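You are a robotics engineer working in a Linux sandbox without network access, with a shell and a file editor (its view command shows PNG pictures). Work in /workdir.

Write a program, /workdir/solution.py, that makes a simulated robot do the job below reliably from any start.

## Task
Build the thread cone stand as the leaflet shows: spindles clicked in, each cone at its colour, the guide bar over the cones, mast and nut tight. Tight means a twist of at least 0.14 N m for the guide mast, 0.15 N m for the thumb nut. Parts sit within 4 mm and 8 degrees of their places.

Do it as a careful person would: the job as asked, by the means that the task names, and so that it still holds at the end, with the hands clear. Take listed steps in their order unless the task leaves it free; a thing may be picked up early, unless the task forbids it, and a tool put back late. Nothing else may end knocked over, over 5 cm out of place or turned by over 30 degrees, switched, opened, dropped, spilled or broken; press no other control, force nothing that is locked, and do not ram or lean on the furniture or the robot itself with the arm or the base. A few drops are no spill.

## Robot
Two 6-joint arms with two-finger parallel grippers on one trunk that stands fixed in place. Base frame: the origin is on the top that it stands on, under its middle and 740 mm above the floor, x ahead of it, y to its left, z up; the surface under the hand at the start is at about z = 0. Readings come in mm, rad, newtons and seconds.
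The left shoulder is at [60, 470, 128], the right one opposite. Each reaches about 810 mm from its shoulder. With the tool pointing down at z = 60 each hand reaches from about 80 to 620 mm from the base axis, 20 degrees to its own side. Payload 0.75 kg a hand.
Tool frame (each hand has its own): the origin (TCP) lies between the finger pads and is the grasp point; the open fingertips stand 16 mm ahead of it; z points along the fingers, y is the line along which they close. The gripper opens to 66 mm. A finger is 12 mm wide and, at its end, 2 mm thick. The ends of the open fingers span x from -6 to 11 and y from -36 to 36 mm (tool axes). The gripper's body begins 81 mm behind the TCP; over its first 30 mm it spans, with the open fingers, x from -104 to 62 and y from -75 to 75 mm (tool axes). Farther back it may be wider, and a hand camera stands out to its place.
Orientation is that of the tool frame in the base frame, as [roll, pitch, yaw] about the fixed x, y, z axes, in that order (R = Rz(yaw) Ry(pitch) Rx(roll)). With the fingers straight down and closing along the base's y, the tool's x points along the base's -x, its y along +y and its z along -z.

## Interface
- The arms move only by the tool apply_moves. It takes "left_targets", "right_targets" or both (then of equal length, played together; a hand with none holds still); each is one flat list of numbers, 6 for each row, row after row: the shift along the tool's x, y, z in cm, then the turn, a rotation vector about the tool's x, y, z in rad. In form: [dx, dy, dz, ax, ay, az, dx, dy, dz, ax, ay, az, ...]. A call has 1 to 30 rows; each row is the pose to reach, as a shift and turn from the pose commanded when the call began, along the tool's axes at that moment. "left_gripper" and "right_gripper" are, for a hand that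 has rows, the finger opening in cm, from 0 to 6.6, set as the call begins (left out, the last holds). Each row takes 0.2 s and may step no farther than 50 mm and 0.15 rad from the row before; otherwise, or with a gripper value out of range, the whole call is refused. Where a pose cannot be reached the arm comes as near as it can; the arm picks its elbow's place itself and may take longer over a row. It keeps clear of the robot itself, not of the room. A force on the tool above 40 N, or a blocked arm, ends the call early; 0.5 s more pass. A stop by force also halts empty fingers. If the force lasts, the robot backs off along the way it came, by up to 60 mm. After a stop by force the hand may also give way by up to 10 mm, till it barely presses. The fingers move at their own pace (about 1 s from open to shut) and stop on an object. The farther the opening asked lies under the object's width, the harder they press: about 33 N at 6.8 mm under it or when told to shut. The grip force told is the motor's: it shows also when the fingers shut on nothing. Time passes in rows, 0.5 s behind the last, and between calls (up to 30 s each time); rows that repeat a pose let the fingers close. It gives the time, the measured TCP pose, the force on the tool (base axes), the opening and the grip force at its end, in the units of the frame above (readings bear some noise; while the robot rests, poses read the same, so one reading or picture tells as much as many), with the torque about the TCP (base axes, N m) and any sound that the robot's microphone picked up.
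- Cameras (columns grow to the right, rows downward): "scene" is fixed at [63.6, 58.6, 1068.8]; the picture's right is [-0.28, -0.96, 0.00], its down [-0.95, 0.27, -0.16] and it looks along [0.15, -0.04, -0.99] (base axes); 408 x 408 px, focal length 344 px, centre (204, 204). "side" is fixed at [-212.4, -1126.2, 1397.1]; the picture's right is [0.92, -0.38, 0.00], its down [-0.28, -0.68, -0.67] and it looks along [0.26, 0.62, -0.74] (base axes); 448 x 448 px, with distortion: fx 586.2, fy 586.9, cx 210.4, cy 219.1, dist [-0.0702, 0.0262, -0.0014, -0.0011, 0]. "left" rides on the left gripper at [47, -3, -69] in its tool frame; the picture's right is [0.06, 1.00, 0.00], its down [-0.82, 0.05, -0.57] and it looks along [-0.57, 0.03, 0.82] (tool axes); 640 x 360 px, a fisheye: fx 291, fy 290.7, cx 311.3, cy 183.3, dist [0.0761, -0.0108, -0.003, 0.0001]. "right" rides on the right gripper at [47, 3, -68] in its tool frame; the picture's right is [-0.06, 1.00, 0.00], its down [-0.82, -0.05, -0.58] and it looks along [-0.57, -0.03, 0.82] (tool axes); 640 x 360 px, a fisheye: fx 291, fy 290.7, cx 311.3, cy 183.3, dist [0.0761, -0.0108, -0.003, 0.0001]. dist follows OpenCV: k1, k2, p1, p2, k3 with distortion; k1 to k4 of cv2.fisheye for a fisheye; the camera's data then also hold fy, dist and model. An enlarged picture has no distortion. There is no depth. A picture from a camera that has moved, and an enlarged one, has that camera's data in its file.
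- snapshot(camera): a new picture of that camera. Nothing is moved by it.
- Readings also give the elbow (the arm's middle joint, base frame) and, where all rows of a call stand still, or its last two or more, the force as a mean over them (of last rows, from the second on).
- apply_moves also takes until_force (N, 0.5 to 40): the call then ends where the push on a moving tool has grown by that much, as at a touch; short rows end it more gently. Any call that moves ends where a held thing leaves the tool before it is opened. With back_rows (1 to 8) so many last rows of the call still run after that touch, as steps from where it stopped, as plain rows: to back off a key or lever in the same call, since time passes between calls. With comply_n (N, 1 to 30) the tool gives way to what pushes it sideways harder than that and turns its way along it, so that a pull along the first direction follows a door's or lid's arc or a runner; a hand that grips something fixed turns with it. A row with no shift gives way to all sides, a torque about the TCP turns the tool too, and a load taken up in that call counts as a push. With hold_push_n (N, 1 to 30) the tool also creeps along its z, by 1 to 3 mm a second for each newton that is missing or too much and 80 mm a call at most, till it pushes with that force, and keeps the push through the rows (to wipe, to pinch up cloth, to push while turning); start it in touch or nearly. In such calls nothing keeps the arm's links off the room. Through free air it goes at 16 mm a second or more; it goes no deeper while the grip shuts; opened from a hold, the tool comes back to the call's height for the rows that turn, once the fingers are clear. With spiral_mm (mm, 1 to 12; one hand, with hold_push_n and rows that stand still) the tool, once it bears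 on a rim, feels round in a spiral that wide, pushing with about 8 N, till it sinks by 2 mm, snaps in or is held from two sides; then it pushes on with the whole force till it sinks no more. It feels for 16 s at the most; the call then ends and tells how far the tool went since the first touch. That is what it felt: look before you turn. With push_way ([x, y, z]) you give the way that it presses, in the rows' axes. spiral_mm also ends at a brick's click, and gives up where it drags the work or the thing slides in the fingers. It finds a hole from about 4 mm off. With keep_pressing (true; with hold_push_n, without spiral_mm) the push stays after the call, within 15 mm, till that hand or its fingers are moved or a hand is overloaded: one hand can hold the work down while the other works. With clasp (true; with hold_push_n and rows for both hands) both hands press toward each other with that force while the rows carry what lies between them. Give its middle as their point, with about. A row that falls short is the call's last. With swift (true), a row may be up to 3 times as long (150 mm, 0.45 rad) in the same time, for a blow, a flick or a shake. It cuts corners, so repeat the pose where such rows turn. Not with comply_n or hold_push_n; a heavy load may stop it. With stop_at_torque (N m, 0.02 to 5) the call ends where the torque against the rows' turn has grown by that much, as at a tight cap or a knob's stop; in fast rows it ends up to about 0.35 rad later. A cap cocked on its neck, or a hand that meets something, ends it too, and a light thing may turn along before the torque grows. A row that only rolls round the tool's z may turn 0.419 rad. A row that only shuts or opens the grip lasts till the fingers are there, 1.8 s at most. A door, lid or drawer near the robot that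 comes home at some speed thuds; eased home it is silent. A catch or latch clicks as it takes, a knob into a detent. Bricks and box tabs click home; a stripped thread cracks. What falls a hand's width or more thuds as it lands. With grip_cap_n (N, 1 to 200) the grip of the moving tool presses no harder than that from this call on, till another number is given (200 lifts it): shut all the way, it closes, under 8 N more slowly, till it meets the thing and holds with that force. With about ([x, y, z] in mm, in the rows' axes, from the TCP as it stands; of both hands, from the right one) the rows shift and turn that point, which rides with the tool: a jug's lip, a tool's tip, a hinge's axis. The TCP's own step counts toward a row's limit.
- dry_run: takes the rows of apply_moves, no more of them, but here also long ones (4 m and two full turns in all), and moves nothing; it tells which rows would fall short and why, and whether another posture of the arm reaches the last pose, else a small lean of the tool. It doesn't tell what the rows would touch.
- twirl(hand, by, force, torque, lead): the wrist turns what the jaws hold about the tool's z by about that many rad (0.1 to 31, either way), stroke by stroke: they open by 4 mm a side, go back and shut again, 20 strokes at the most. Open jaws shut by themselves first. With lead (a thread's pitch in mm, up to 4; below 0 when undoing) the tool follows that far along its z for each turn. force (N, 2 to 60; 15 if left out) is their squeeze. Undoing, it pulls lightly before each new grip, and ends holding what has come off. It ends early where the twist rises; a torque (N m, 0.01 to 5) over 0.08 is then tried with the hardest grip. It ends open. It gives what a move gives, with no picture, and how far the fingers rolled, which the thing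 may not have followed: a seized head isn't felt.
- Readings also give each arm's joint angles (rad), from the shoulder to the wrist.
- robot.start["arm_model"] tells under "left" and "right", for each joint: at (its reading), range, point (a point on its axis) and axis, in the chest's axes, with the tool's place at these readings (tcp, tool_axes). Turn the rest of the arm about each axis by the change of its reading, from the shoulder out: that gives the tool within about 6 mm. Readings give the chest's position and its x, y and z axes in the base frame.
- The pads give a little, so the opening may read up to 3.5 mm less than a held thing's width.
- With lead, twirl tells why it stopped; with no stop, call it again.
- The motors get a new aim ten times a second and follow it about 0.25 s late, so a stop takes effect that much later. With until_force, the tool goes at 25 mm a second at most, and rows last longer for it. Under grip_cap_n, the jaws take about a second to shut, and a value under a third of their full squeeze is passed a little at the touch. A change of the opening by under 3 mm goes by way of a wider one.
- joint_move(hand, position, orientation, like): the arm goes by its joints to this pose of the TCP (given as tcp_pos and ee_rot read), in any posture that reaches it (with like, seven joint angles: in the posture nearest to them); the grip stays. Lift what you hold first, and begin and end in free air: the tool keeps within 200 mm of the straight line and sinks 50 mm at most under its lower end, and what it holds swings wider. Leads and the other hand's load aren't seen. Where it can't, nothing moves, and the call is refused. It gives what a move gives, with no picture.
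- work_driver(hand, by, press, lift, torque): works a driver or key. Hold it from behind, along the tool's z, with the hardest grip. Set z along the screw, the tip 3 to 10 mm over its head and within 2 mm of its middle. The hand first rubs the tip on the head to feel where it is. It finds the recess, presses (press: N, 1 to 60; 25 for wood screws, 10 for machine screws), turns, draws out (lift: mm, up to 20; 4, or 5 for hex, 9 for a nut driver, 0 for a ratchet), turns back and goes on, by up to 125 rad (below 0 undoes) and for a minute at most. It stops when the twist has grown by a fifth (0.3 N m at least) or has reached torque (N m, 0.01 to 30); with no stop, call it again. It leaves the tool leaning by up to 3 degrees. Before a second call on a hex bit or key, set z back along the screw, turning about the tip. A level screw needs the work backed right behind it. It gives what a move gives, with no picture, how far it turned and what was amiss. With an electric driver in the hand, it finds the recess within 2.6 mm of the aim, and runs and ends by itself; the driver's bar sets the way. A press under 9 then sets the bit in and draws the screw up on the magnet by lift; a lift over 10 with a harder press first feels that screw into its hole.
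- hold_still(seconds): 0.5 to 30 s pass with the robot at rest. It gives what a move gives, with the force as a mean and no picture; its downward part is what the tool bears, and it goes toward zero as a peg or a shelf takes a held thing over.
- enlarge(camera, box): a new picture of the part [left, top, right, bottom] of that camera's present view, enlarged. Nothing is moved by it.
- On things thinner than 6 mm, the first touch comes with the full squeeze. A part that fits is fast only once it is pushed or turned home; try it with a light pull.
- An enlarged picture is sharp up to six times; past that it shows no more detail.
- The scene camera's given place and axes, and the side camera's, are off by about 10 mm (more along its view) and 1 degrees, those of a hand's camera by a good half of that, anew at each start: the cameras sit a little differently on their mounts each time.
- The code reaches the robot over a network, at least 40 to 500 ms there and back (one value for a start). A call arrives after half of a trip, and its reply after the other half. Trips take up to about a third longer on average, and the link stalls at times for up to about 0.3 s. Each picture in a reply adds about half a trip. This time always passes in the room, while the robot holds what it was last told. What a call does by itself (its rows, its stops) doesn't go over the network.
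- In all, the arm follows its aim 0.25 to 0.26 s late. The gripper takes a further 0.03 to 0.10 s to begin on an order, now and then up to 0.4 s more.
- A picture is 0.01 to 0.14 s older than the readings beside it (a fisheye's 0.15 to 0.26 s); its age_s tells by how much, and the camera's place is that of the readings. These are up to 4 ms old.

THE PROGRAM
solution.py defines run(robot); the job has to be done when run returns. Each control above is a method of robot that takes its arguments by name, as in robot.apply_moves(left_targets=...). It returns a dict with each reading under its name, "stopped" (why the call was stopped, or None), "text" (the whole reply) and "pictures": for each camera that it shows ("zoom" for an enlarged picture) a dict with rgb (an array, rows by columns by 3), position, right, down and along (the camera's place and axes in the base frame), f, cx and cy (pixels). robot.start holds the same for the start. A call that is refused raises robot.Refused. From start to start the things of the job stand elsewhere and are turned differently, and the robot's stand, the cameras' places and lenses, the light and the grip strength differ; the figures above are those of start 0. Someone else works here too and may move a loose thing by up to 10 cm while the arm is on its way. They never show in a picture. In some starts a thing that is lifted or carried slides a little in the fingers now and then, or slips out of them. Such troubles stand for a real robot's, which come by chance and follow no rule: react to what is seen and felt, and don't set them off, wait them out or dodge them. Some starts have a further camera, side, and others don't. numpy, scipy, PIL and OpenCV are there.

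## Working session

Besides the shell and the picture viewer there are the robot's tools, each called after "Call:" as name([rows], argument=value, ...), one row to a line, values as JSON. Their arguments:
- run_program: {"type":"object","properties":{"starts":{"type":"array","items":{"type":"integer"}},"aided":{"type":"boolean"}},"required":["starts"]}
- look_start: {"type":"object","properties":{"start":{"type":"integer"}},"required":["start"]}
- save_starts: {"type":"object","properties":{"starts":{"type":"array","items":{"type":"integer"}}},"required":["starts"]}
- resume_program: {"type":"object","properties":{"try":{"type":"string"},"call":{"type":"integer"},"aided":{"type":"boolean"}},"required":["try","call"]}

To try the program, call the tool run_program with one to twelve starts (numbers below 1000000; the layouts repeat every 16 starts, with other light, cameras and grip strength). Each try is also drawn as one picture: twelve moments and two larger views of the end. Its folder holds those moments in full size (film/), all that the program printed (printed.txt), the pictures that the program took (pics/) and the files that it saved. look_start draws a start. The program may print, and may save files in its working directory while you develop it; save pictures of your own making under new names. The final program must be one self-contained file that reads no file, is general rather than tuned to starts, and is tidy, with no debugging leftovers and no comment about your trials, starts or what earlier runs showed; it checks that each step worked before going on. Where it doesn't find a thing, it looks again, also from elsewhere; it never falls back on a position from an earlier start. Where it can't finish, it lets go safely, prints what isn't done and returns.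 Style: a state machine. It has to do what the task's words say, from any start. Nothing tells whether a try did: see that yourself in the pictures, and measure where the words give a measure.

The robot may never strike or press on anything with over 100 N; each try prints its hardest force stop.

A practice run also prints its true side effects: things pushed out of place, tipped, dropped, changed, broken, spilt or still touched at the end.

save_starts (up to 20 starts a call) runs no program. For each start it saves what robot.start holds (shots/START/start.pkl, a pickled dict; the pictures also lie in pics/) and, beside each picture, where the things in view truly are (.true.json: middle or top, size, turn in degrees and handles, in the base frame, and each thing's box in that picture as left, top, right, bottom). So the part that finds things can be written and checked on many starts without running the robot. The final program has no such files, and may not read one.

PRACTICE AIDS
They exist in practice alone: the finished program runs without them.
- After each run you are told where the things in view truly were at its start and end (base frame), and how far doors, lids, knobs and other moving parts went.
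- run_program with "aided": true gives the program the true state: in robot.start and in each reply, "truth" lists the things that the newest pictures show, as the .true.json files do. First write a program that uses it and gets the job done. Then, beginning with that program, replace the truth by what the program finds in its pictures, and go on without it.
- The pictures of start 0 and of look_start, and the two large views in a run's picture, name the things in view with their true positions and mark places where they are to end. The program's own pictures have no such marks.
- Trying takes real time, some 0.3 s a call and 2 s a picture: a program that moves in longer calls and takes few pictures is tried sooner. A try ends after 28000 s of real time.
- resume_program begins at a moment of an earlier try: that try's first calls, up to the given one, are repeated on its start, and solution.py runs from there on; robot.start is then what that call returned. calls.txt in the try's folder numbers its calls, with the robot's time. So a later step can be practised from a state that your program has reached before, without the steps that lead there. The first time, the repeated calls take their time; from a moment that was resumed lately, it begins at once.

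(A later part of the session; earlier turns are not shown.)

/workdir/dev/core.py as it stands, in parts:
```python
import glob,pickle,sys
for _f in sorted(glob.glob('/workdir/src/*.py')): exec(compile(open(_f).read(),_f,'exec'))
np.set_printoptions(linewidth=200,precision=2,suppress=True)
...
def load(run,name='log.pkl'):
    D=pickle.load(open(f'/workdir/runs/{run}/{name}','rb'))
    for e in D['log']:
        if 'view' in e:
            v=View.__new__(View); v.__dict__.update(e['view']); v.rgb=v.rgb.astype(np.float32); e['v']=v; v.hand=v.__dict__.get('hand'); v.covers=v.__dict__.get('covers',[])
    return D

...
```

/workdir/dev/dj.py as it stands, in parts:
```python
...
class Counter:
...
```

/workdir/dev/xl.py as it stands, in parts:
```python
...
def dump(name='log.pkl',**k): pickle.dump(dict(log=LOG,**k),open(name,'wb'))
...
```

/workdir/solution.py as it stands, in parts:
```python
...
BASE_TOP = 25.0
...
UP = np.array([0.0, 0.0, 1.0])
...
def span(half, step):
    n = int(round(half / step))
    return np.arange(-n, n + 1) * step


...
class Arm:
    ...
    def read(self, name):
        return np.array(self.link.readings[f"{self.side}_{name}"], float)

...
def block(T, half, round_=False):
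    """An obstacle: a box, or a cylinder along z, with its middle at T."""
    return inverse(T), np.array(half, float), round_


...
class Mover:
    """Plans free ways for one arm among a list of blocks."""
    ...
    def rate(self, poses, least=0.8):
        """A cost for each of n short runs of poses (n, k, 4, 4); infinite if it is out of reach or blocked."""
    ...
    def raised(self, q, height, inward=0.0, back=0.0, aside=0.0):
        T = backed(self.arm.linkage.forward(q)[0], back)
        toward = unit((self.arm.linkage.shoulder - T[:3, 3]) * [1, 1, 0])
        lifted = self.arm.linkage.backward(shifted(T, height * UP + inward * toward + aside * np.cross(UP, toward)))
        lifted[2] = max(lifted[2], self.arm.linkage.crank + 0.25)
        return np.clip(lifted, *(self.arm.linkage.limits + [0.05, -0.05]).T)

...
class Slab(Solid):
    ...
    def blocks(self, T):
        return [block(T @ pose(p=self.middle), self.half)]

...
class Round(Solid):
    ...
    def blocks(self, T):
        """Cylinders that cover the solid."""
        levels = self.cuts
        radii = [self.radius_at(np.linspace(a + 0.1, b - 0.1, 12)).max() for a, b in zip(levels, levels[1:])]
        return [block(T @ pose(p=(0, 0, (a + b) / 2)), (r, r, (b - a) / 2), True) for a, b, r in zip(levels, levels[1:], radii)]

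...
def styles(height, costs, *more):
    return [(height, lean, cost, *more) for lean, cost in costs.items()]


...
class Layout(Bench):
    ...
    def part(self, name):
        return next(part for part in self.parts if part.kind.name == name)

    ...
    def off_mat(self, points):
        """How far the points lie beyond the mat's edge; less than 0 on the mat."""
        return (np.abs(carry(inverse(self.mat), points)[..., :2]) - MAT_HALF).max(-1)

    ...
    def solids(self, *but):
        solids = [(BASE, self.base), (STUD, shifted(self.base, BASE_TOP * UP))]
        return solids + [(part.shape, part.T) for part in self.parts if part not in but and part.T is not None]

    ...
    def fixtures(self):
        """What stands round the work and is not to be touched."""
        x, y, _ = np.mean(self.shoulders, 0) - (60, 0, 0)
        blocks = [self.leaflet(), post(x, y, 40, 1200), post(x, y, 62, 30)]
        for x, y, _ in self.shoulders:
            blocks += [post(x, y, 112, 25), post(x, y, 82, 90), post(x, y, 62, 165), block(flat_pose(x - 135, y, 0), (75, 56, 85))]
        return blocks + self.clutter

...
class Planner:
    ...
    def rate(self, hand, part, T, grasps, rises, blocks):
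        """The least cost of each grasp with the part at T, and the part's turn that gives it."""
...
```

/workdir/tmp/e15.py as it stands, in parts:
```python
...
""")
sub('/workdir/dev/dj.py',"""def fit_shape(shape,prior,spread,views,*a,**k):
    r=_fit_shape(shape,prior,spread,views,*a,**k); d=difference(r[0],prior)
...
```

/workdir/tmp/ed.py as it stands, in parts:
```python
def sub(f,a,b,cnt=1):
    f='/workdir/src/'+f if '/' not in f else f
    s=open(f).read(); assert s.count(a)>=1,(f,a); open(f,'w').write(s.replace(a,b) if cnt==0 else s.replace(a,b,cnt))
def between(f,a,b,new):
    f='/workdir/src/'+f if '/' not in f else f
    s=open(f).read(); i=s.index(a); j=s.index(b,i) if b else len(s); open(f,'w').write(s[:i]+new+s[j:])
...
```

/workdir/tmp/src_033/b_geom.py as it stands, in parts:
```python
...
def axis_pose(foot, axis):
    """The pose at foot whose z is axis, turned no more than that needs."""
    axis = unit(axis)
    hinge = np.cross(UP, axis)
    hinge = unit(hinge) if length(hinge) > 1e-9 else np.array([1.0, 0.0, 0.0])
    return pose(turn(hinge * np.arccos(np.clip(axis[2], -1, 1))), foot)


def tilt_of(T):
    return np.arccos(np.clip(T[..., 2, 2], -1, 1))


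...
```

```bash
cd /workdir; cat src/d_locate.py src/e_fingers.py; ./build.sh; python - <<'E'
import ast,re,collections
s=open('/workdir/solution.py').read(); t=ast.parse(s)
names=[n.name for n in ast.walk(t) if isinstance(n,(ast.FunctionDef,ast.ClassDef))]+[a.asname or a.name for n in ast.walk(t) if isinstance(n,(ast.Import,ast.ImportFrom)) for a in n.names]
names+=[x.id for n in t.body if isinstance(n,ast.Assign) for x in ast.walk(n) if isinstance(x,ast.Name) and isinstance(x.ctx,ast.Store)]
names+=[x.attr for x in ast.walk(t) if isinstance(x,ast.Attribute) and isinstance(x.ctx,ast.Store)]
c=collections.Counter(re.findall(r'\w+',s))
print([n for n in set(names) if c[n]<2]); print(max(map(len,s.splitlines())),sum(len(l)>130 for l in s.splitlines()),len(s.splitlines()))
E
python -m pyflakes solution.py 2>&1 | head
```

```text
# ---------------------------------------------------------------- locating a camera by the base and the mat

class Edges:
    """Short straight edge pieces. Seen from above, each is brighter to the left of its run."""

    def __init__(self, lines):
        pieces = []
        for a, b, kind, channel, step in lines:
            a, b = np.array(a, float), np.array(b, float)
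            n = max(1, round(length(b - a) / step))
            pieces += [(a + (b - a) * (i + 0.1) / n, a + (b - a) * (i + 0.9) / n, kind, channel) for i in range(n)]
        self.a, self.b, self.kind, self.channel = (np.array(column) for column in zip(*pieces))


def outline(x0, x1, y0, y1, z, inset=0.0):
    """The four sides of a rectangle, counter-clockwise, each shortened by inset at both ends."""
    corners = np.array([(x1, y0, z), (x1, y1, z), (x0, y1, z), (x0, y0, z)], float)
    sides = zip(corners, np.roll(corners, -1, 0))
    return [(a + unit(b - a) * inset, b - unit(b - a) * inset) for a, b in sides]


def base_edges():
    lines = [(a, b, "base", 1, 14) for a, b in outline(-BASE_HALF[0], BASE_HALF[0], -BASE_HALF[1], BASE_HALF[1], BASE_TOP)]
    lines += [(a, b, "label", -1, 12) for y in SEATS for a, b in outline(-44.4, -31.6, y - 19.4, y + 19.4, BASE_TOP, 2.5)]
    return Edges(lines)


def mat_edges():
    lines = [(b, a, "mat", 0, 20) for a, b in outline(-149.0, 149.0, -398.4, 398.4, MAT_TOP)]
    lines += [((x, -380, MAT_TOP), (x, 380, MAT_TOP), "grid", 1, 20) for x in (np.arange(14) - 6.5) * 19.96]
    lines += [((-130, y, MAT_TOP), (130, y, MAT_TOP), "grid", 1, 20) for y in np.arange(-19, 20) * 19.975]
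    return Edges(lines)


def base_picture(per_mm, margin=20):
    """The base from above as logarithmic colours; the labels are left blank, their frames drawn."""
    k = 8
    half = BASE_HALF + margin
    image = np.full((int(2 * half[0] * k), int(2 * half[1] * k), 3), MAT_COLOUR, np.float32)

    def paint(x0, x1, y0, y1, colour):
        image[int((x0 + half[0]) * k):int((x1 + half[0]) * k), int((y0 + half[1]) * k):int((y1 + half[1]) * k)] = colour

    paint(-BASE_HALF[0], BASE_HALF[0], -BASE_HALF[1], BASE_HALF[1], BASE_COLOUR)
    for y, colour in zip(SEATS, THREAD_COLOURS.values()):
        paint(-45, -31, y - 20, y + 20, (215, 205, 185))
        paint(-44.3, -31.7, y - 19.3, y + 19.3, colour)
        cv2.circle(image, (int((y + half[1]) * k), int(half[0] * k)), int(3.3 * k), (35, 42, 35), -1)
    image = cv2.resize(image, None, fx=per_mm / k, fy=per_mm / k, interpolation=cv2.INTER_AREA)
    return np.log(cv2.GaussianBlur(image, (0, 0), max(0.7, 0.6 * per_mm)) + 20)


def cells(half, per_mm):
    return (np.arange(int(round(2 * half * per_mm))) + 0.5) / per_mm - half


def search_flat(view, picture, z, around, reach, angles, mix=np.eye(3)):
    """The best match for a flat thing's picture (4 mm to a pixel) near a flat pose: its score and its pose."""
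    best = (-1.0, around)
    x, y = (cells(2 * size + reach, 0.25) for size in picture.shape[:2])
    for angle in angles:
        T = around @ flat_pose(0, 0, angle)
        image = np.log(view.from_above(shifted(T, z * UP), x, y)[0] + 20) @ mix
        match = cv2.matchTemplate(image.astype(np.float32), picture, cv2.TM_CCOEFF_NORMED)
        i, j = np.unravel_index(match.argmax(), match.shape)
        if match[i, j] > best[0]:
            best = (match[i, j], T @ flat_pose(4 * i - reach, 4 * j - reach, 0))
    return best


class Bench:
    """The mat and the stand's base. Their edges tell where a camera truly is."""

    MARKS = ([(0, y, 9, 9) for y in SEATS] + [(-38, y + end, 11, 12) for y in SEATS for end in (-16, 16)]
             + [(x, y, 12, 12) for x in (-50, 50) for y in (-155, 155)])

    def __init__(self):
        self.base = self.mat = None
        self.base_edges, self.mat_edges = base_edges(), mat_edges()
        self.pictures = {per_mm: base_picture(per_mm) for per_mm in (0.25, 1, 2)}

    def search_base(self, view, around, reach, angles):
        return search_flat(view, self.pictures[0.25], BASE_TOP, around, reach, angles)

    def search_mat(self, view):
        """The mat is the green rectangle round the base."""
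        picture = np.outer(*(np.abs(cells(half + 16, 0.25)) < half for half in MAT_HALF)).astype(np.float32)
        return search_flat(view, picture, MAT_TOP, self.base, 160, span(0.3, 0.01), np.array([-0.8, 1.0, -0.4]))

    def marks(self, view, base, reach, per_mm):
        """Holes, label ends and corners of the base that show clearly: their places and pixels."""
        top = shifted(base, BASE_TOP * UP)
        half = (BASE_HALF + 20).astype(int)
        image = np.log(view.from_above(top, cells(half[0] + reach, per_mm), cells(half[1] + reach, per_mm))[0] + 20)
        places, pixels = [], []
        for x, y, a, b in self.MARKS:
            r0, r1, c0, c1 = np.array([x - a + half[0], x + a + half[0], y - b + half[1], y + b + half[1]]).astype(int) * per_mm
            extra = 2 * reach * per_mm
            match = cv2.matchTemplate(image[r0:r1 + extra, c0:c1 + extra], self.pictures[per_mm][r0:r1, c0:c1],
                                      cv2.TM_CCOEFF_NORMED)
            i, j = np.unravel_index(match.argmax(), match.shape)
            if match[i, j] > 0.78 and 0 < i < extra and 0 < j < extra:
                found = np.array([i + summit(*match[i - 1:i + 2, j]), j + summit(*match[i, j - 1:j + 2])]) / per_mm - reach
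                places.append((x, y, BASE_TOP))
                pixels.append(view.project(carry(top, [x + found[0], y + found[1], 0])))
        return np.array(places).reshape(-1, 3), np.array(pixels).reshape(-1, 2)

    def fit_marks(self, view, spread):
        """Moves the view onto the base's marks, from up to a few centimetres off."""
        prior, x = view.T, np.zeros(6)
        for reach, per_mm, noise in ((24, 1, 3.0), (8, 2, 1.0)):
            places, pixels = self.marks(view, self.base, reach, per_mm)
            if len(places) < 5:
                view.T = prior
                return False
            points = carry(self.base, places)
            x = least_squares(lambda x: np.r_[(view.project(points, nudged(prior, x)) - pixels).ravel() / noise, x / spread],
                              x, loss="cauchy", x_scale=spread).x
            view.T = nudged(prior, x)
        return True

    def behind_base(self, view, points):
        """Whether the base covers points of the mat, or nearly."""
        sight = unit(points - view.eye)
        crossings = [points + sight * height / np.minimum(sight[:, 2:], -0.1) for height in (0, BASE_TOP - MAT_TOP)]
        return (np.abs(carry(inverse(self.base), np.array(crossings))[..., :2]) < BASE_HALF + 8).all(-1).any(0)

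    def base_colour(self, view):
        """The base's colour in this picture, as a logarithm. The mat, which is less often covered,
        tells the camera's colour cast and stands in where the base does not show."""
        smooth, found = cv2.blur(view.rgb, (3, 3)) + 2, None
        surfaces = [(carry(self.base, grid(span(25, 6) + 8, span(145, 10), [BASE_TOP])), 1.0, 90)]
        if self.mat is not None:
            points = carry(self.mat, grid(span(140, 10), span(390, 10), [MAT_TOP]))
            surfaces.insert(0, (points[~self.behind_base(view, points)], BASE_COLOUR / MAT_COLOUR, 55))
        for points, gain, share in surfaces:
            uv = view.project(points)
            colours = sample(smooth, uv[view.inside(uv, 2) & ~view.hidden(points)])
            colours = np.log(colours[colours[:, 1] > 35] * gain)
            hue = colours[:, 1] - colours[:, 0]
            if len(hue) > 25:
                green = colours[hue > (np.percentile(hue, 85) - 0.1 if found is None else found[1] - found[0] - 0.06)]
                if len(green) > 25:
                    colour = np.median(green[green[:, 1] > np.percentile(green[:, 1], share) - 0.29], 0)
                    found = colour if found is None or abs(colour[1] - found[1]) < 0.35 else found
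        return np.log(BASE_COLOUR) if found is None else found

    def measure(self, view, T, edges, reach, reference):
        """Where the edge pieces show: their middles, the pixels found and the normals in the picture."""
        run = np.linspace(0, 1, 11)[None, :, None]
        points = carry(T, edges.a[:, None] * (1 - run) + edges.b[:, None] * run)
        middles, uv = points[:, 5], view.project(points)
        sight = unit(middles - view.eye)
        is_grid = edges.kind == "grid"
        usable = view.inside(uv, reach + 4).all(1) & (sight @ view.T[:3, 2] > 0.3) & (sight[:, 2] < -0.3)
        usable &= length(uv[:, -1] - uv[:, 0]) > np.where(is_grid, 10, 4)
        usable &= ~(is_grid & self.behind_base(view, middles))
        middles, uv, kind, channel = middles[usable], uv[usable], edges.kind[usable], edges.channel[usable]
        rows = np.arange(len(uv))
        normals = unit(uv[:, -1] - uv[:, 0]) @ np.array([[0.0, -1.0], [1.0, 0.0]])
        if not len(rows):
            return middles, uv[:, 5], normals
        offsets = span(reach + 4, 0.5)
        patches = sample(view.rgb, uv[:, :, None] + normals[:, None, None] * offsets[:, None])
        profiles = patches.mean(1)
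        slopes = 2 * gaussian_filter1d(profiles, 1.6, axis=1, order=1)
        ridges = -4 * gaussian_filter1d(profiles[..., 1], 2.0, axis=1, order=2, truncate=6)
        inward = profiles[:, -3:].mean(1) - profiles[:, :3].mean(1)
        response = np.select([kind[:, None] == "grid", kind[:, None] == "label"],
                             [ridges, (slopes * unit(inward)[:, None]).sum(-1)], slopes[rows, :, channel])
        j = response[:, 8:-8].argmax(1) + 8
        before, peak, after = response[rows, j - 1], response[rows, j], response[rows, j + 1]
        found = uv[:, 5] + normals * (offsets[j] + 0.5 * summit(before, peak, after))[:, None]
        right, left = (np.log(profiles[rows, j + side] + 2) - reference for side in (-6, 6))
        even = np.all([patches[rows, :, j + side, 1].std(1) < 0.1 * profiles[rows, j + side, 1] for side in (-6, 6)], 0)

        def green(colour, darkest, brightest):
            return (colour[:, 1] - colour[:, 0] > -0.05) & (colour[:, 1] > darkest) & (colour[:, 1] < brightest)

        fits = np.select(
            [kind == "base", kind == "mat", kind == "grid"],
            [green(left, -0.4, 0.3) & green(right, -1.2, -0.2) & even,
             green(right, -1.1, -0.3) & (left[:, 0] - right[:, 0] > 0.3) & even,
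             green(left, -1.1, -0.3) & green(right, -1.1, -0.3) & even & (np.abs(left - right)[:, 1] < 0.04) & (peak > 0.6)],
            green(right, -0.4, 0.3) & even & (peak > 10))
        good = fits & (peak > before) & (peak >= after)
        return middles[good], found[good], normals[good]

    def fit_edges(self, view, doubt, base_doubt=0.05, reaches=(7, 4, 2.5)):
        """Refines the view's pose from a prediction with covariance doubt. The base may have slid
        on the mat by base_doubt (mm). Gives the information gained, the base's pose and the number
        of pieces that agree on the base and on the mat."""
        prior, base_prior, x = view.T, self.base, np.zeros(9)
        firmness = block_diag(np.linalg.inv(doubt), np.diag(np.array([base_doubt, base_doubt, base_doubt / 150]) ** -2.0))
        steps = np.diag([1e-2] * 3 + [1e-5] * 3 + [1e-2, 1e-2, 1e-5])
        base = base_prior
        for reach in reaches:
            reference = self.base_colour(view)
            sets = [self.measure(view, base, self.base_edges, reach, reference)]
            if self.mat is not None:
                sets.append(self.measure(view, self.mat, self.mat_edges, reach, reference))
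            points, found, normals = (np.concatenate(column) for column in zip(*sets))
            on_base = np.arange(len(points)) < len(sets[0][0])
            local = carry(inverse(base), points)

            def misfits(x):
                now = np.where(on_base[:, None], carry(base_prior @ flat_pose(*x[6:]), local), points)
                return ((view.project(now, nudged(prior, x[:6])) - found) * normals).sum(1)

            r = misfits(x)
            J = np.stack([(misfits(x + step) - r) / step.max() for step in steps], 1)
            noise = np.where(on_base, 0.7, 1.0) * max(0.16 * reach, 0.4)
            change, trust = np.zeros(9), np.ones(len(r))
            for _ in range(10):
                weighted = J * (trust / noise ** 2)[:, None]
                change = -np.linalg.solve(weighted.T @ J + firmness, weighted.T @ r + firmness @ x)
                trust = 1 / (1 + ((r + J @ change) / (2 * noise)) ** 2) ** 2
            x = x + change
            view.T, base = nudged(prior, x[:6]), base_prior @ flat_pose(*x[6:])
        agree = trust > 0.4
        return (weighted.T @ J)[:6, :6], base, int((agree & on_base).sum()), int((agree & ~on_base).sum())


# ---------------------------------------------------------------- locating a hand's camera by its own fingers

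FINGER_OUTLINE = np.array([(14.6, 15.0, -15.0), (8.7, 1.4, 15.3), (8.55, -0.1, 15.4), (-1.3, -0.1, 15.2), (-23.2, 6.0, -45.0)])


def finger_points(opening):
    """Points on the outline of both fingers, and for each a neighbour to whose right the finger lies."""
    points, neighbours = [], []
    for side in (-1, 1):
        corners = (FINGER_OUTLINE + [0, opening / 2, 0]) * [1, side, 1]
        for k, count in ((0, 10), (2, 5), (3, 14)):
            a, b = corners[k], corners[k + 1]
            run = a + (b - a) * np.linspace(0.2, 0.85, count)[:, None]
            points.append(run)
            neighbours.append(run - side * unit(b - a))
    return np.concatenate(points), np.concatenate(neighbours)


def fit_mount(calibration, shots):
    """Teaches the calibration the camera's place on the hand, from (view, opening) pairs."""
    prior, x = calibration.mount(), np.zeros(6)
    spread = np.r_[[4.0] * 3, [0.03] * 3]
    for reach in (20, 10, 4, 2):
        found = []
        for view, opening in shots:
            points, neighbours = finger_points(opening)
            uv = view.project(points, nudged(prior, x))
            normals = unit(view.project(neighbours, nudged(prior, x)) - uv) @ np.array([[0.0, -1.0], [1.0, 0.0]])
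            offsets = span(reach + 3, 0.5)
            profiles = sample(view.rgb, uv[:, None] + normals[:, None] * offsets[:, None]).mean(-1)
            slopes = gaussian_filter1d(profiles, 1.6, axis=1, order=1)
            dark = np.percentile(view.rgb.mean(-1), 33) + 20
            j = (slopes[:, 6:-6] * (profiles[:, :-12] < dark)).argmax(1) + 6
            rows = np.arange(len(j))
            good = (slopes[rows, j] > 2) & (profiles[rows, j - 6] < dark) & view.inside(uv, reach)
            shift = offsets[j] + 0.5 * summit(*(slopes[rows, j + k] for k in (-1, 0, 1)))
            found.append((view, points[good], (uv + normals * shift[:, None])[good], normals[good]))

        def misfits(x):
            rows = [((view.project(points, nudged(prior, x)) - pixels) * normals).sum(1) for view, points, pixels, normals in found]
            return np.r_[np.concatenate(rows) / max(0.15 * reach, 0.4), x / spread]

        fit = least_squares(misfits, x, loss="cauchy", x_scale=spread)
        x = fit.x
    if (np.abs(fit.fun) < 2).sum() < 25 * len(shots):
        raise Trouble("the fingers do not show clearly")
    calibration.learn_mount(nudged(prior, x), fit.jac.T @ fit.jac)
['axis_pose', '__post_init__', 'force']
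144 18 2697
python3.13: No module named pyflakes
```

```bash
cd /workdir; grep -n "axis_pose" -r src dev | head; grep -n "def force" -A6 src/c_arm.py; grep -n "\.force\b" -r src dev/dj.py | head; awk 'length>130 {print FILENAME": "FNR": "length}' src/*.py
```

```text
src/b_geom.py:93:def axis_pose(foot, axis):
dev/t4.py:28:    ax=np.array([np.cos(a),np.sin(a),-.1]); P=axis_pose(np.array([316,-498,20])-41*unit(ax),ax)
dev/xl.py:84:    a=hold[:3,2].copy(); a[1]=0; p=carry(hold,[0,0,h]); p[1]=0; hold=axis_pose(p-unit(a)*h,a)
dev/xl.py:162:    a=hold[:3,2].copy(); a[1]=0; p=carry(hold,[0,0,h]); p[1]=0; hold=pose(axis_pose(p,a)[:3,:3]@inverse(axis_pose(p,hold[:3,2]))[:3,:3]@hold[:3,:3],p-unit(a)*h)
219:    def force(self):
220-        return self.read("wrist_force")
221-
222-    @property
223-    def tool(self):
224-        return self.tool_at(self.q)
225-
dev/dj.py:50:        r=f(self,*a,**k); p=carry(inverse(JOB.layout.base),self.held[:3,3] if self.part else self.tool[:3,3]); TRACE.append(f"{name[:2]}{p[0]:.1f},{p[1]:.1f},{p[2]:.1f}"+(f"(F{self.force[2]:.0f})" if name=='sink' else '')); return r
src/c_arm.py: 315: 133
src/e_fingers.py: 42: 132
src/f_room.py: 105: 134
src/g_shapes.py: 93: 135
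src/g_shapes.py: 207: 135
src/g_shapes.py: 214: 139
src/g_shapes.py: 298: 140
src/h_layout.py: 74: 144
src/h_layout.py: 221: 131
src/h_layout.py: 228: 133
src/h_layout.py: 269: 138
src/h_layout.py: 381: 141
src/h_layout.py: 396: 144
src/h_layout.py: 403: 132
src/j_survey.py: 49: 131
src/j_survey.py: 209: 132
src/k_job.py: 81: 131
src/k_job.py: 84: 131
```

```bash
cd /workdir; sed -n 85,105p src/b_geom.py; sed -n 210,224p src/c_arm.py; awk 'length>130 {print FILENAME":"FNR":\n"$0}' src/*.py; cat tmp/ed.py; cat build.sh
```

```text
def flat_pose(x, y, yaw, z=0.0):
    return pose(about(2, yaw), (x, y, z))


def yaw_of(T):
    return np.arctan2(T[1, 0], T[0, 0])


def axis_pose(foot, axis):
    """The pose at foot whose z is axis, turned no more than that needs."""
    axis = unit(axis)
    hinge = np.cross(UP, axis)
    hinge = unit(hinge) if length(hinge) > 1e-9 else np.array([1.0, 0.0, 0.0])
    return pose(turn(hinge * np.arccos(np.clip(axis[2], -1, 1))), foot)


def tilt_of(T):
    return np.arccos(np.clip(T[..., 2, 2], -1, 1))


def grid(*axes):
            J = np.r_[self.linkage.jacobian(q), np.eye(6)] / self.READING_NOISE[:, None]
            self.newest = (self.link.readings, q + np.linalg.lstsq(J, misfit, rcond=None)[0])
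        return self.newest[1].copy()

    @property
    def width(self):
        return float(self.read("width"))

    @property
    def force(self):
        return self.read("wrist_force")

    @property
    def tool(self):
        return self.tool_at(self.q)
src/c_arm.py:315:
            self.middle = np.where(heading, (self.middle + self.command - self.q - heading * (lag[1] - lag[0]) / 2) / 2, self.middle)
src/e_fingers.py:42:
            rows = [((view.project(points, nudged(prior, x)) - pixels) * normals).sum(1) for view, points, pixels, normals in found]
src/f_room.py:105:
        runs = [[q]] + [[q, self.raised(q, *lift)] for lift in lifts] + [[q, first, self.raised(first, 140, 100)] for first in firsts]
src/g_shapes.py:93:
        self.body = np.concatenate([0.7 * self.radius_at(z) * ring(5) + z * UP for z in self.height * np.array([0.15, 0.3, 0.5, 0.8])])
src/g_shapes.py:207:
        return (np.minimum(field[..., 0] * (nx * nx - ny * ny) + field[..., 1] * 2 * nx * ny, 1) * self.view.inside(uv)) @ self.weights
src/g_shapes.py:214:
        strips = uv[:, None, None] + self.normals[:, None, None] * offsets[:, None, None] + self.along[:, None, None] * span(2, 1)[:, None]
src/g_shapes.py:298:
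MAST = Round([(12.5, 0), (12.5, 28), (6, 32), (6, 130), (11.9, 130), (11.9, 150), (3, 150), (3, 165.5), (2, 167)], [(5, 0)], (32, 130, 150))
src/h_layout.py:74:
         styles=styles(54, {20: 2, 30: 0, 45: 4}) + styles(49, {53: 10, 60: 16}) + styles(44, {35: 12, 45: 12, 60: 14, -45: 18, 90: 20}, 1.8)))}
src/h_layout.py:221:
            blocks += [post(x, y, 112, 25), post(x, y, 82, 90), post(x, y, 62, 165), block(flat_pose(x - 135, y, 0), (75, 56, 85))]
src/h_layout.py:228:
        return blocks + list(self.holders.values()) + self.fixtures() + [b for shape, T in self.solids(but) for b in shape.blocks(T)]
src/h_layout.py:269:
        costs = [self.rate(hand, part, self.layout.seat_pose(seat), kind.grasps, [drop / 2, drop + 22], blocks)[0] for hand in self.hands]
src/h_layout.py:381:
                if room.min() < min(room[0], 3) - 1 or step > 0 or layout.off_mat(middle + distance * way) > max(layout.off_mat(middle), 40):
src/h_layout.py:396:
        tools = shifted(tools, np.c_[middle[:2] - corners[..., :2].mean(1), level + min(0.7 * (middle[2] - level), 7) - corners[..., 2].min(1)])
src/h_layout.py:403:
                costs = np.array([Mover(hand, layout.blocks(part), 0).rate(runs) + Mover(hand, layout.blocks(), 0).rate(runs[:, :2])
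src/j_survey.py:49:
        small = cv2.resize(smooth, None, fx=0.25 / self.scale, fy=0.25 / self.scale, interpolation=cv2.INTER_AREA).astype(np.uint8)
src/j_survey.py:209:
        seen = np.array([finder.colour(carry(self.layout.base, grid(span(3, 3) - 38, span(12, 4) + y, [BASE_TOP]))) for y in SEATS])
src/k_job.py:81:
        loose = [part for part in layout.parts if part.T is not None and not part.seat and any(seat.takes(part) for seat in seats)]
src/k_job.py:84:
            there = [part for part in loose if seat.takes(part) and (layout.engaged if kind.thread else layout.sits)(seat, part.T)]
def sub(f,a,b,cnt=1):
    f='/workdir/src/'+f if '/' not in f else f
    s=open(f).read(); assert s.count(a)>=1,(f,a); open(f,'w').write(s.replace(a,b) if cnt==0 else s.replace(a,b,cnt))
def between(f,a,b,new):
    f='/workdir/src/'+f if '/' not in f else f
    s=open(f).read(); i=s.index(a); j=s.index(b,i) if b else len(s); open(f,'w').write(s[:i]+new+s[j:])
A,B,C,D,E,F,G,H,I,J,K='a_head.py b_geom.py c_arm.py d_locate.py e_fingers.py f_room.py g_shapes.py h_layout.py i_hand.py j_survey.py k_job.py'.split()
#!/bin/bash
# build.sh [experiment files...] : concatenates src (and experiments) into solution.py
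cd /workdir; cat src/*.py "$@" > solution.py; python -c "import ast;ast.parse(open('solution.py').read())"
```

```bash
cd /workdir; cp -r src tmp/src_039; cd tmp; cat > e_tidy.py <<'EOF'
from ed import *
import ast,glob
between(B,'def axis_pose(','def tilt_of(','')
sub(C,'''    @property
    def force(self):
        return self.read("wrist_force")

''','')
sub('/workdir/dev/dj.py',"self.force[2]","self.read('wrist_force')[2]")
before={f:ast.dump(ast.parse(open(f).read())) for f in glob.glob('/workdir/src/*.py')}
import pickle; pickle.dump(before,open('ast_before.pkl','wb'))
EOF
python e_tidy.py; cd ..; for s in "c_arm.py 310" "h_layout.py 74" "h_layout.py 403"; do set -- $s; sed -n "$(($2-6)),$(($2+3))p" src/$1; echo ----; done; awk '{print length}' src/*.py | sort -n | awk '{a[int($1/10)]++} END {for (k=10;k<15;k++) print k*10, a[k]}'
```

```text
        if free and self.command_known:
            for joint in np.nonzero(heading)[0]:
                self.learnt_lag[int(heading[joint] > 0), joint] += 0.4 * np.clip((at - self.q)[joint], -0.01, 0.01)
            self.learnt_lag = np.clip(self.learnt_lag, -0.02, 0.02)
        lag = self.lag(self.q)
        self.middle = lag.mean(0)
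        if free:
            self.middle = np.where(heading, (self.middle + self.command - self.q - heading * (lag[1] - lag[0]) / 2) / 2, self.middle)

    def line(self, T, step=12.0):
----
         styles=styles(140, {0: 0, 15: 2, 30: 5, 45: 9, -15: 4}) + styles(85, {45: 12, 60: 12, -45: 14, -60: 14, 90: 20})),
    Kind("adapter", ADAPTER, (150, 147, 124), usual=(0, 23), fallen=(105.3, 180), lying=105.3, balance=13,
         guide="spindle", entry=94.0, depth=5.5, rest=BASE_TOP, styles=styles(23, ANY_LEAN) + styles(16, OVERTURNING)),
    Kind("nut", NUT, (44, 44, 38), fallen=(90, 180), balance=9, guide="mast", entry=192.0, depth=1.5, rest=184.0, thread=5.3,
         head=17, styles=styles(12, {0: 0}, np.inf, ON_AXIS) + styles(11, {30: 20, 45: 20, -45: 20}) + styles(6, OVERTURNING)),
    Kind("spindle", SPINDLE, usual=(), fallen=(90, 0), balance=40, entry=BASE_TOP, rest=13.0,
         styles=styles(54, {20: 2, 30: 0, 45: 4}) + styles(49, {53: 10, 60: 16}) + styles(44, {35: 12, 45: 12, 60: 14, -45: 18, 90: 20}, 1.8)))}


class Part:
----
        for way, distance in self.open_ways(part):
            in_line = np.abs((middle - balls[:, :3]) @ np.cross(UP, way)) < balls[:, 3] + 12
            behind = ((middle - balls[:, :3]) @ way + balls[:, 3])[in_line].max()
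            for gap in (6, 14):
                runs = np.stack([shifted(tools, shift * way) for shift in np.linspace(-gap, distance - 3, 5) - behind], 1)
                runs = np.concatenate([backed(runs[:, :1], BACK_OFF), runs], 1)
                costs = np.array([Mover(hand, layout.blocks(part), 0).rate(runs) + Mover(hand, layout.blocks(), 0).rate(runs[:, :2])
                                  for hand in self.hands])
                if np.isfinite(costs.min()):
                    h, k = np.unravel_index(costs.argmin(), costs.shape)
----
100 133
110 87
120 62
130 15
140 4
```

```bash
cd /workdir; python - <<'EOF'
import sys; sys.path.insert(0,'tmp')
from ed import *
import ast,pickle
def wrap(f,a,b):
    """break the line before b, where it follows a; indent to the open bracket"""
    f='/workdir/src/'+f; L=open(f).read().split('\n')
    idx=[i for i,l in enumerate(L) if len(l)>130 and a+' '+b in l]; assert len(idx)==1,(f,a,b,idx)
    l=L[idx[0]]; k=l.index(a+' '+b)+len(a); head,tail=l[:k],l[k+1:]
    st=[]
    for i,c in enumerate(head):
        if c in '([{': st.append(i)
        elif c in ')]}':
            if st: st.pop()
    ind=st[-1]+1 if st else len(l)-len(l.lstrip())+7
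    L[idx[0]]=head+'\n'+' '*ind+tail; open(f,'w').write('\n'.join(L))
wrap(C,'/ 2) / 2,','self.middle)')
wrap(E,'.sum(1)','for view')
sub(F,'''        runs = [[q]] + [[q, self.raised(q, *lift)] for lift in lifts] + [[q, first''','''        runs = ([[q]] + [[q, self.raised(q, *lift)] for lift in lifts]
                + [[q, first''')
sub(F,'''140, 100)] for first in firsts]''','''140, 100)] for first in firsts])''')
wrap(G,'z * UP','for z in')
sub(G,'''        return (np.minimum(field[..., 0] * (nx * nx - ny * ny) + field[..., 1] * 2 * nx * ny, 1) * self.view''','''        return (np.minimum(field[..., 0] * (nx * nx - ny * ny) + field[..., 1] * 2 * nx * ny, 1)
                * self.view''')
sub(G,'''strips = uv[:, None, None] + self.normals[:, None, None] * offsets[:, None, None] + self.along[:, None, None] * span(2, 1)[:, None]''','''strips = (uv[:, None, None] + self.normals[:, None, None] * offsets[:, None, None]
                  + self.along[:, None, None] * span(2, 1)[:, None])''')
wrap(G,'(2, 167)],','[(5, 0)]')
sub(H,'''{53: 10, 60: 16}) + styles(44''','''{53: 10, 60: 16})
         + styles(44''')
wrap(H,'62, 165),','block(')
sub(H,'''        return blocks + list(self.holders.values()) + self.fixtures() + [b for shape, T in self.solids(but) for b in shape.blocks(T)]''','''        return (blocks + list(self.holders.values()) + self.fixtures()
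                + [b for shape, T in self.solids(but) for b in shape.blocks(T)])''')
wrap(H,'blocks)[0]','for hand in')
sub(H,'''if room.min() < min(room[0], 3) - 1 or step > 0 or layout.off_mat(middle + distance * way) > max(layout.off_mat(middle), 40):''','''if (room.min() < min(room[0], 3) - 1 or step > 0
                        or layout.off_mat(middle + distance * way) > max(layout.off_mat(middle), 40)):''')
wrap(H,'.mean(1),','level +')
sub(H,'''rate(runs) + Mover(hand, layout.blocks(), 0).rate(runs[:, :2])
                                  for hand in self.hands])''','''rate(runs)
                                  + Mover(hand, layout.blocks(), 0).rate(runs[:, :2]) for hand in self.hands])''')
wrap(J,'fy=0.25 / self.scale,','interpolation')
wrap(J,'[BASE_TOP])))','for y in')
wrap(K,'for part in layout.parts','if part.T is not None')
wrap(K,'for part in loose','if seat.takes')
b=pickle.load(open('tmp/ast_before.pkl','rb'))
print(all(ast.dump(ast.parse(open(f).read()))==d for f,d in b.items()))
EOF
awk 'length>130 {print FILENAME": "FNR": "length}' src/*.py; ./build.sh dev/dj.py; wc -l solution.py
```

```text
True
2843 solution.py
```

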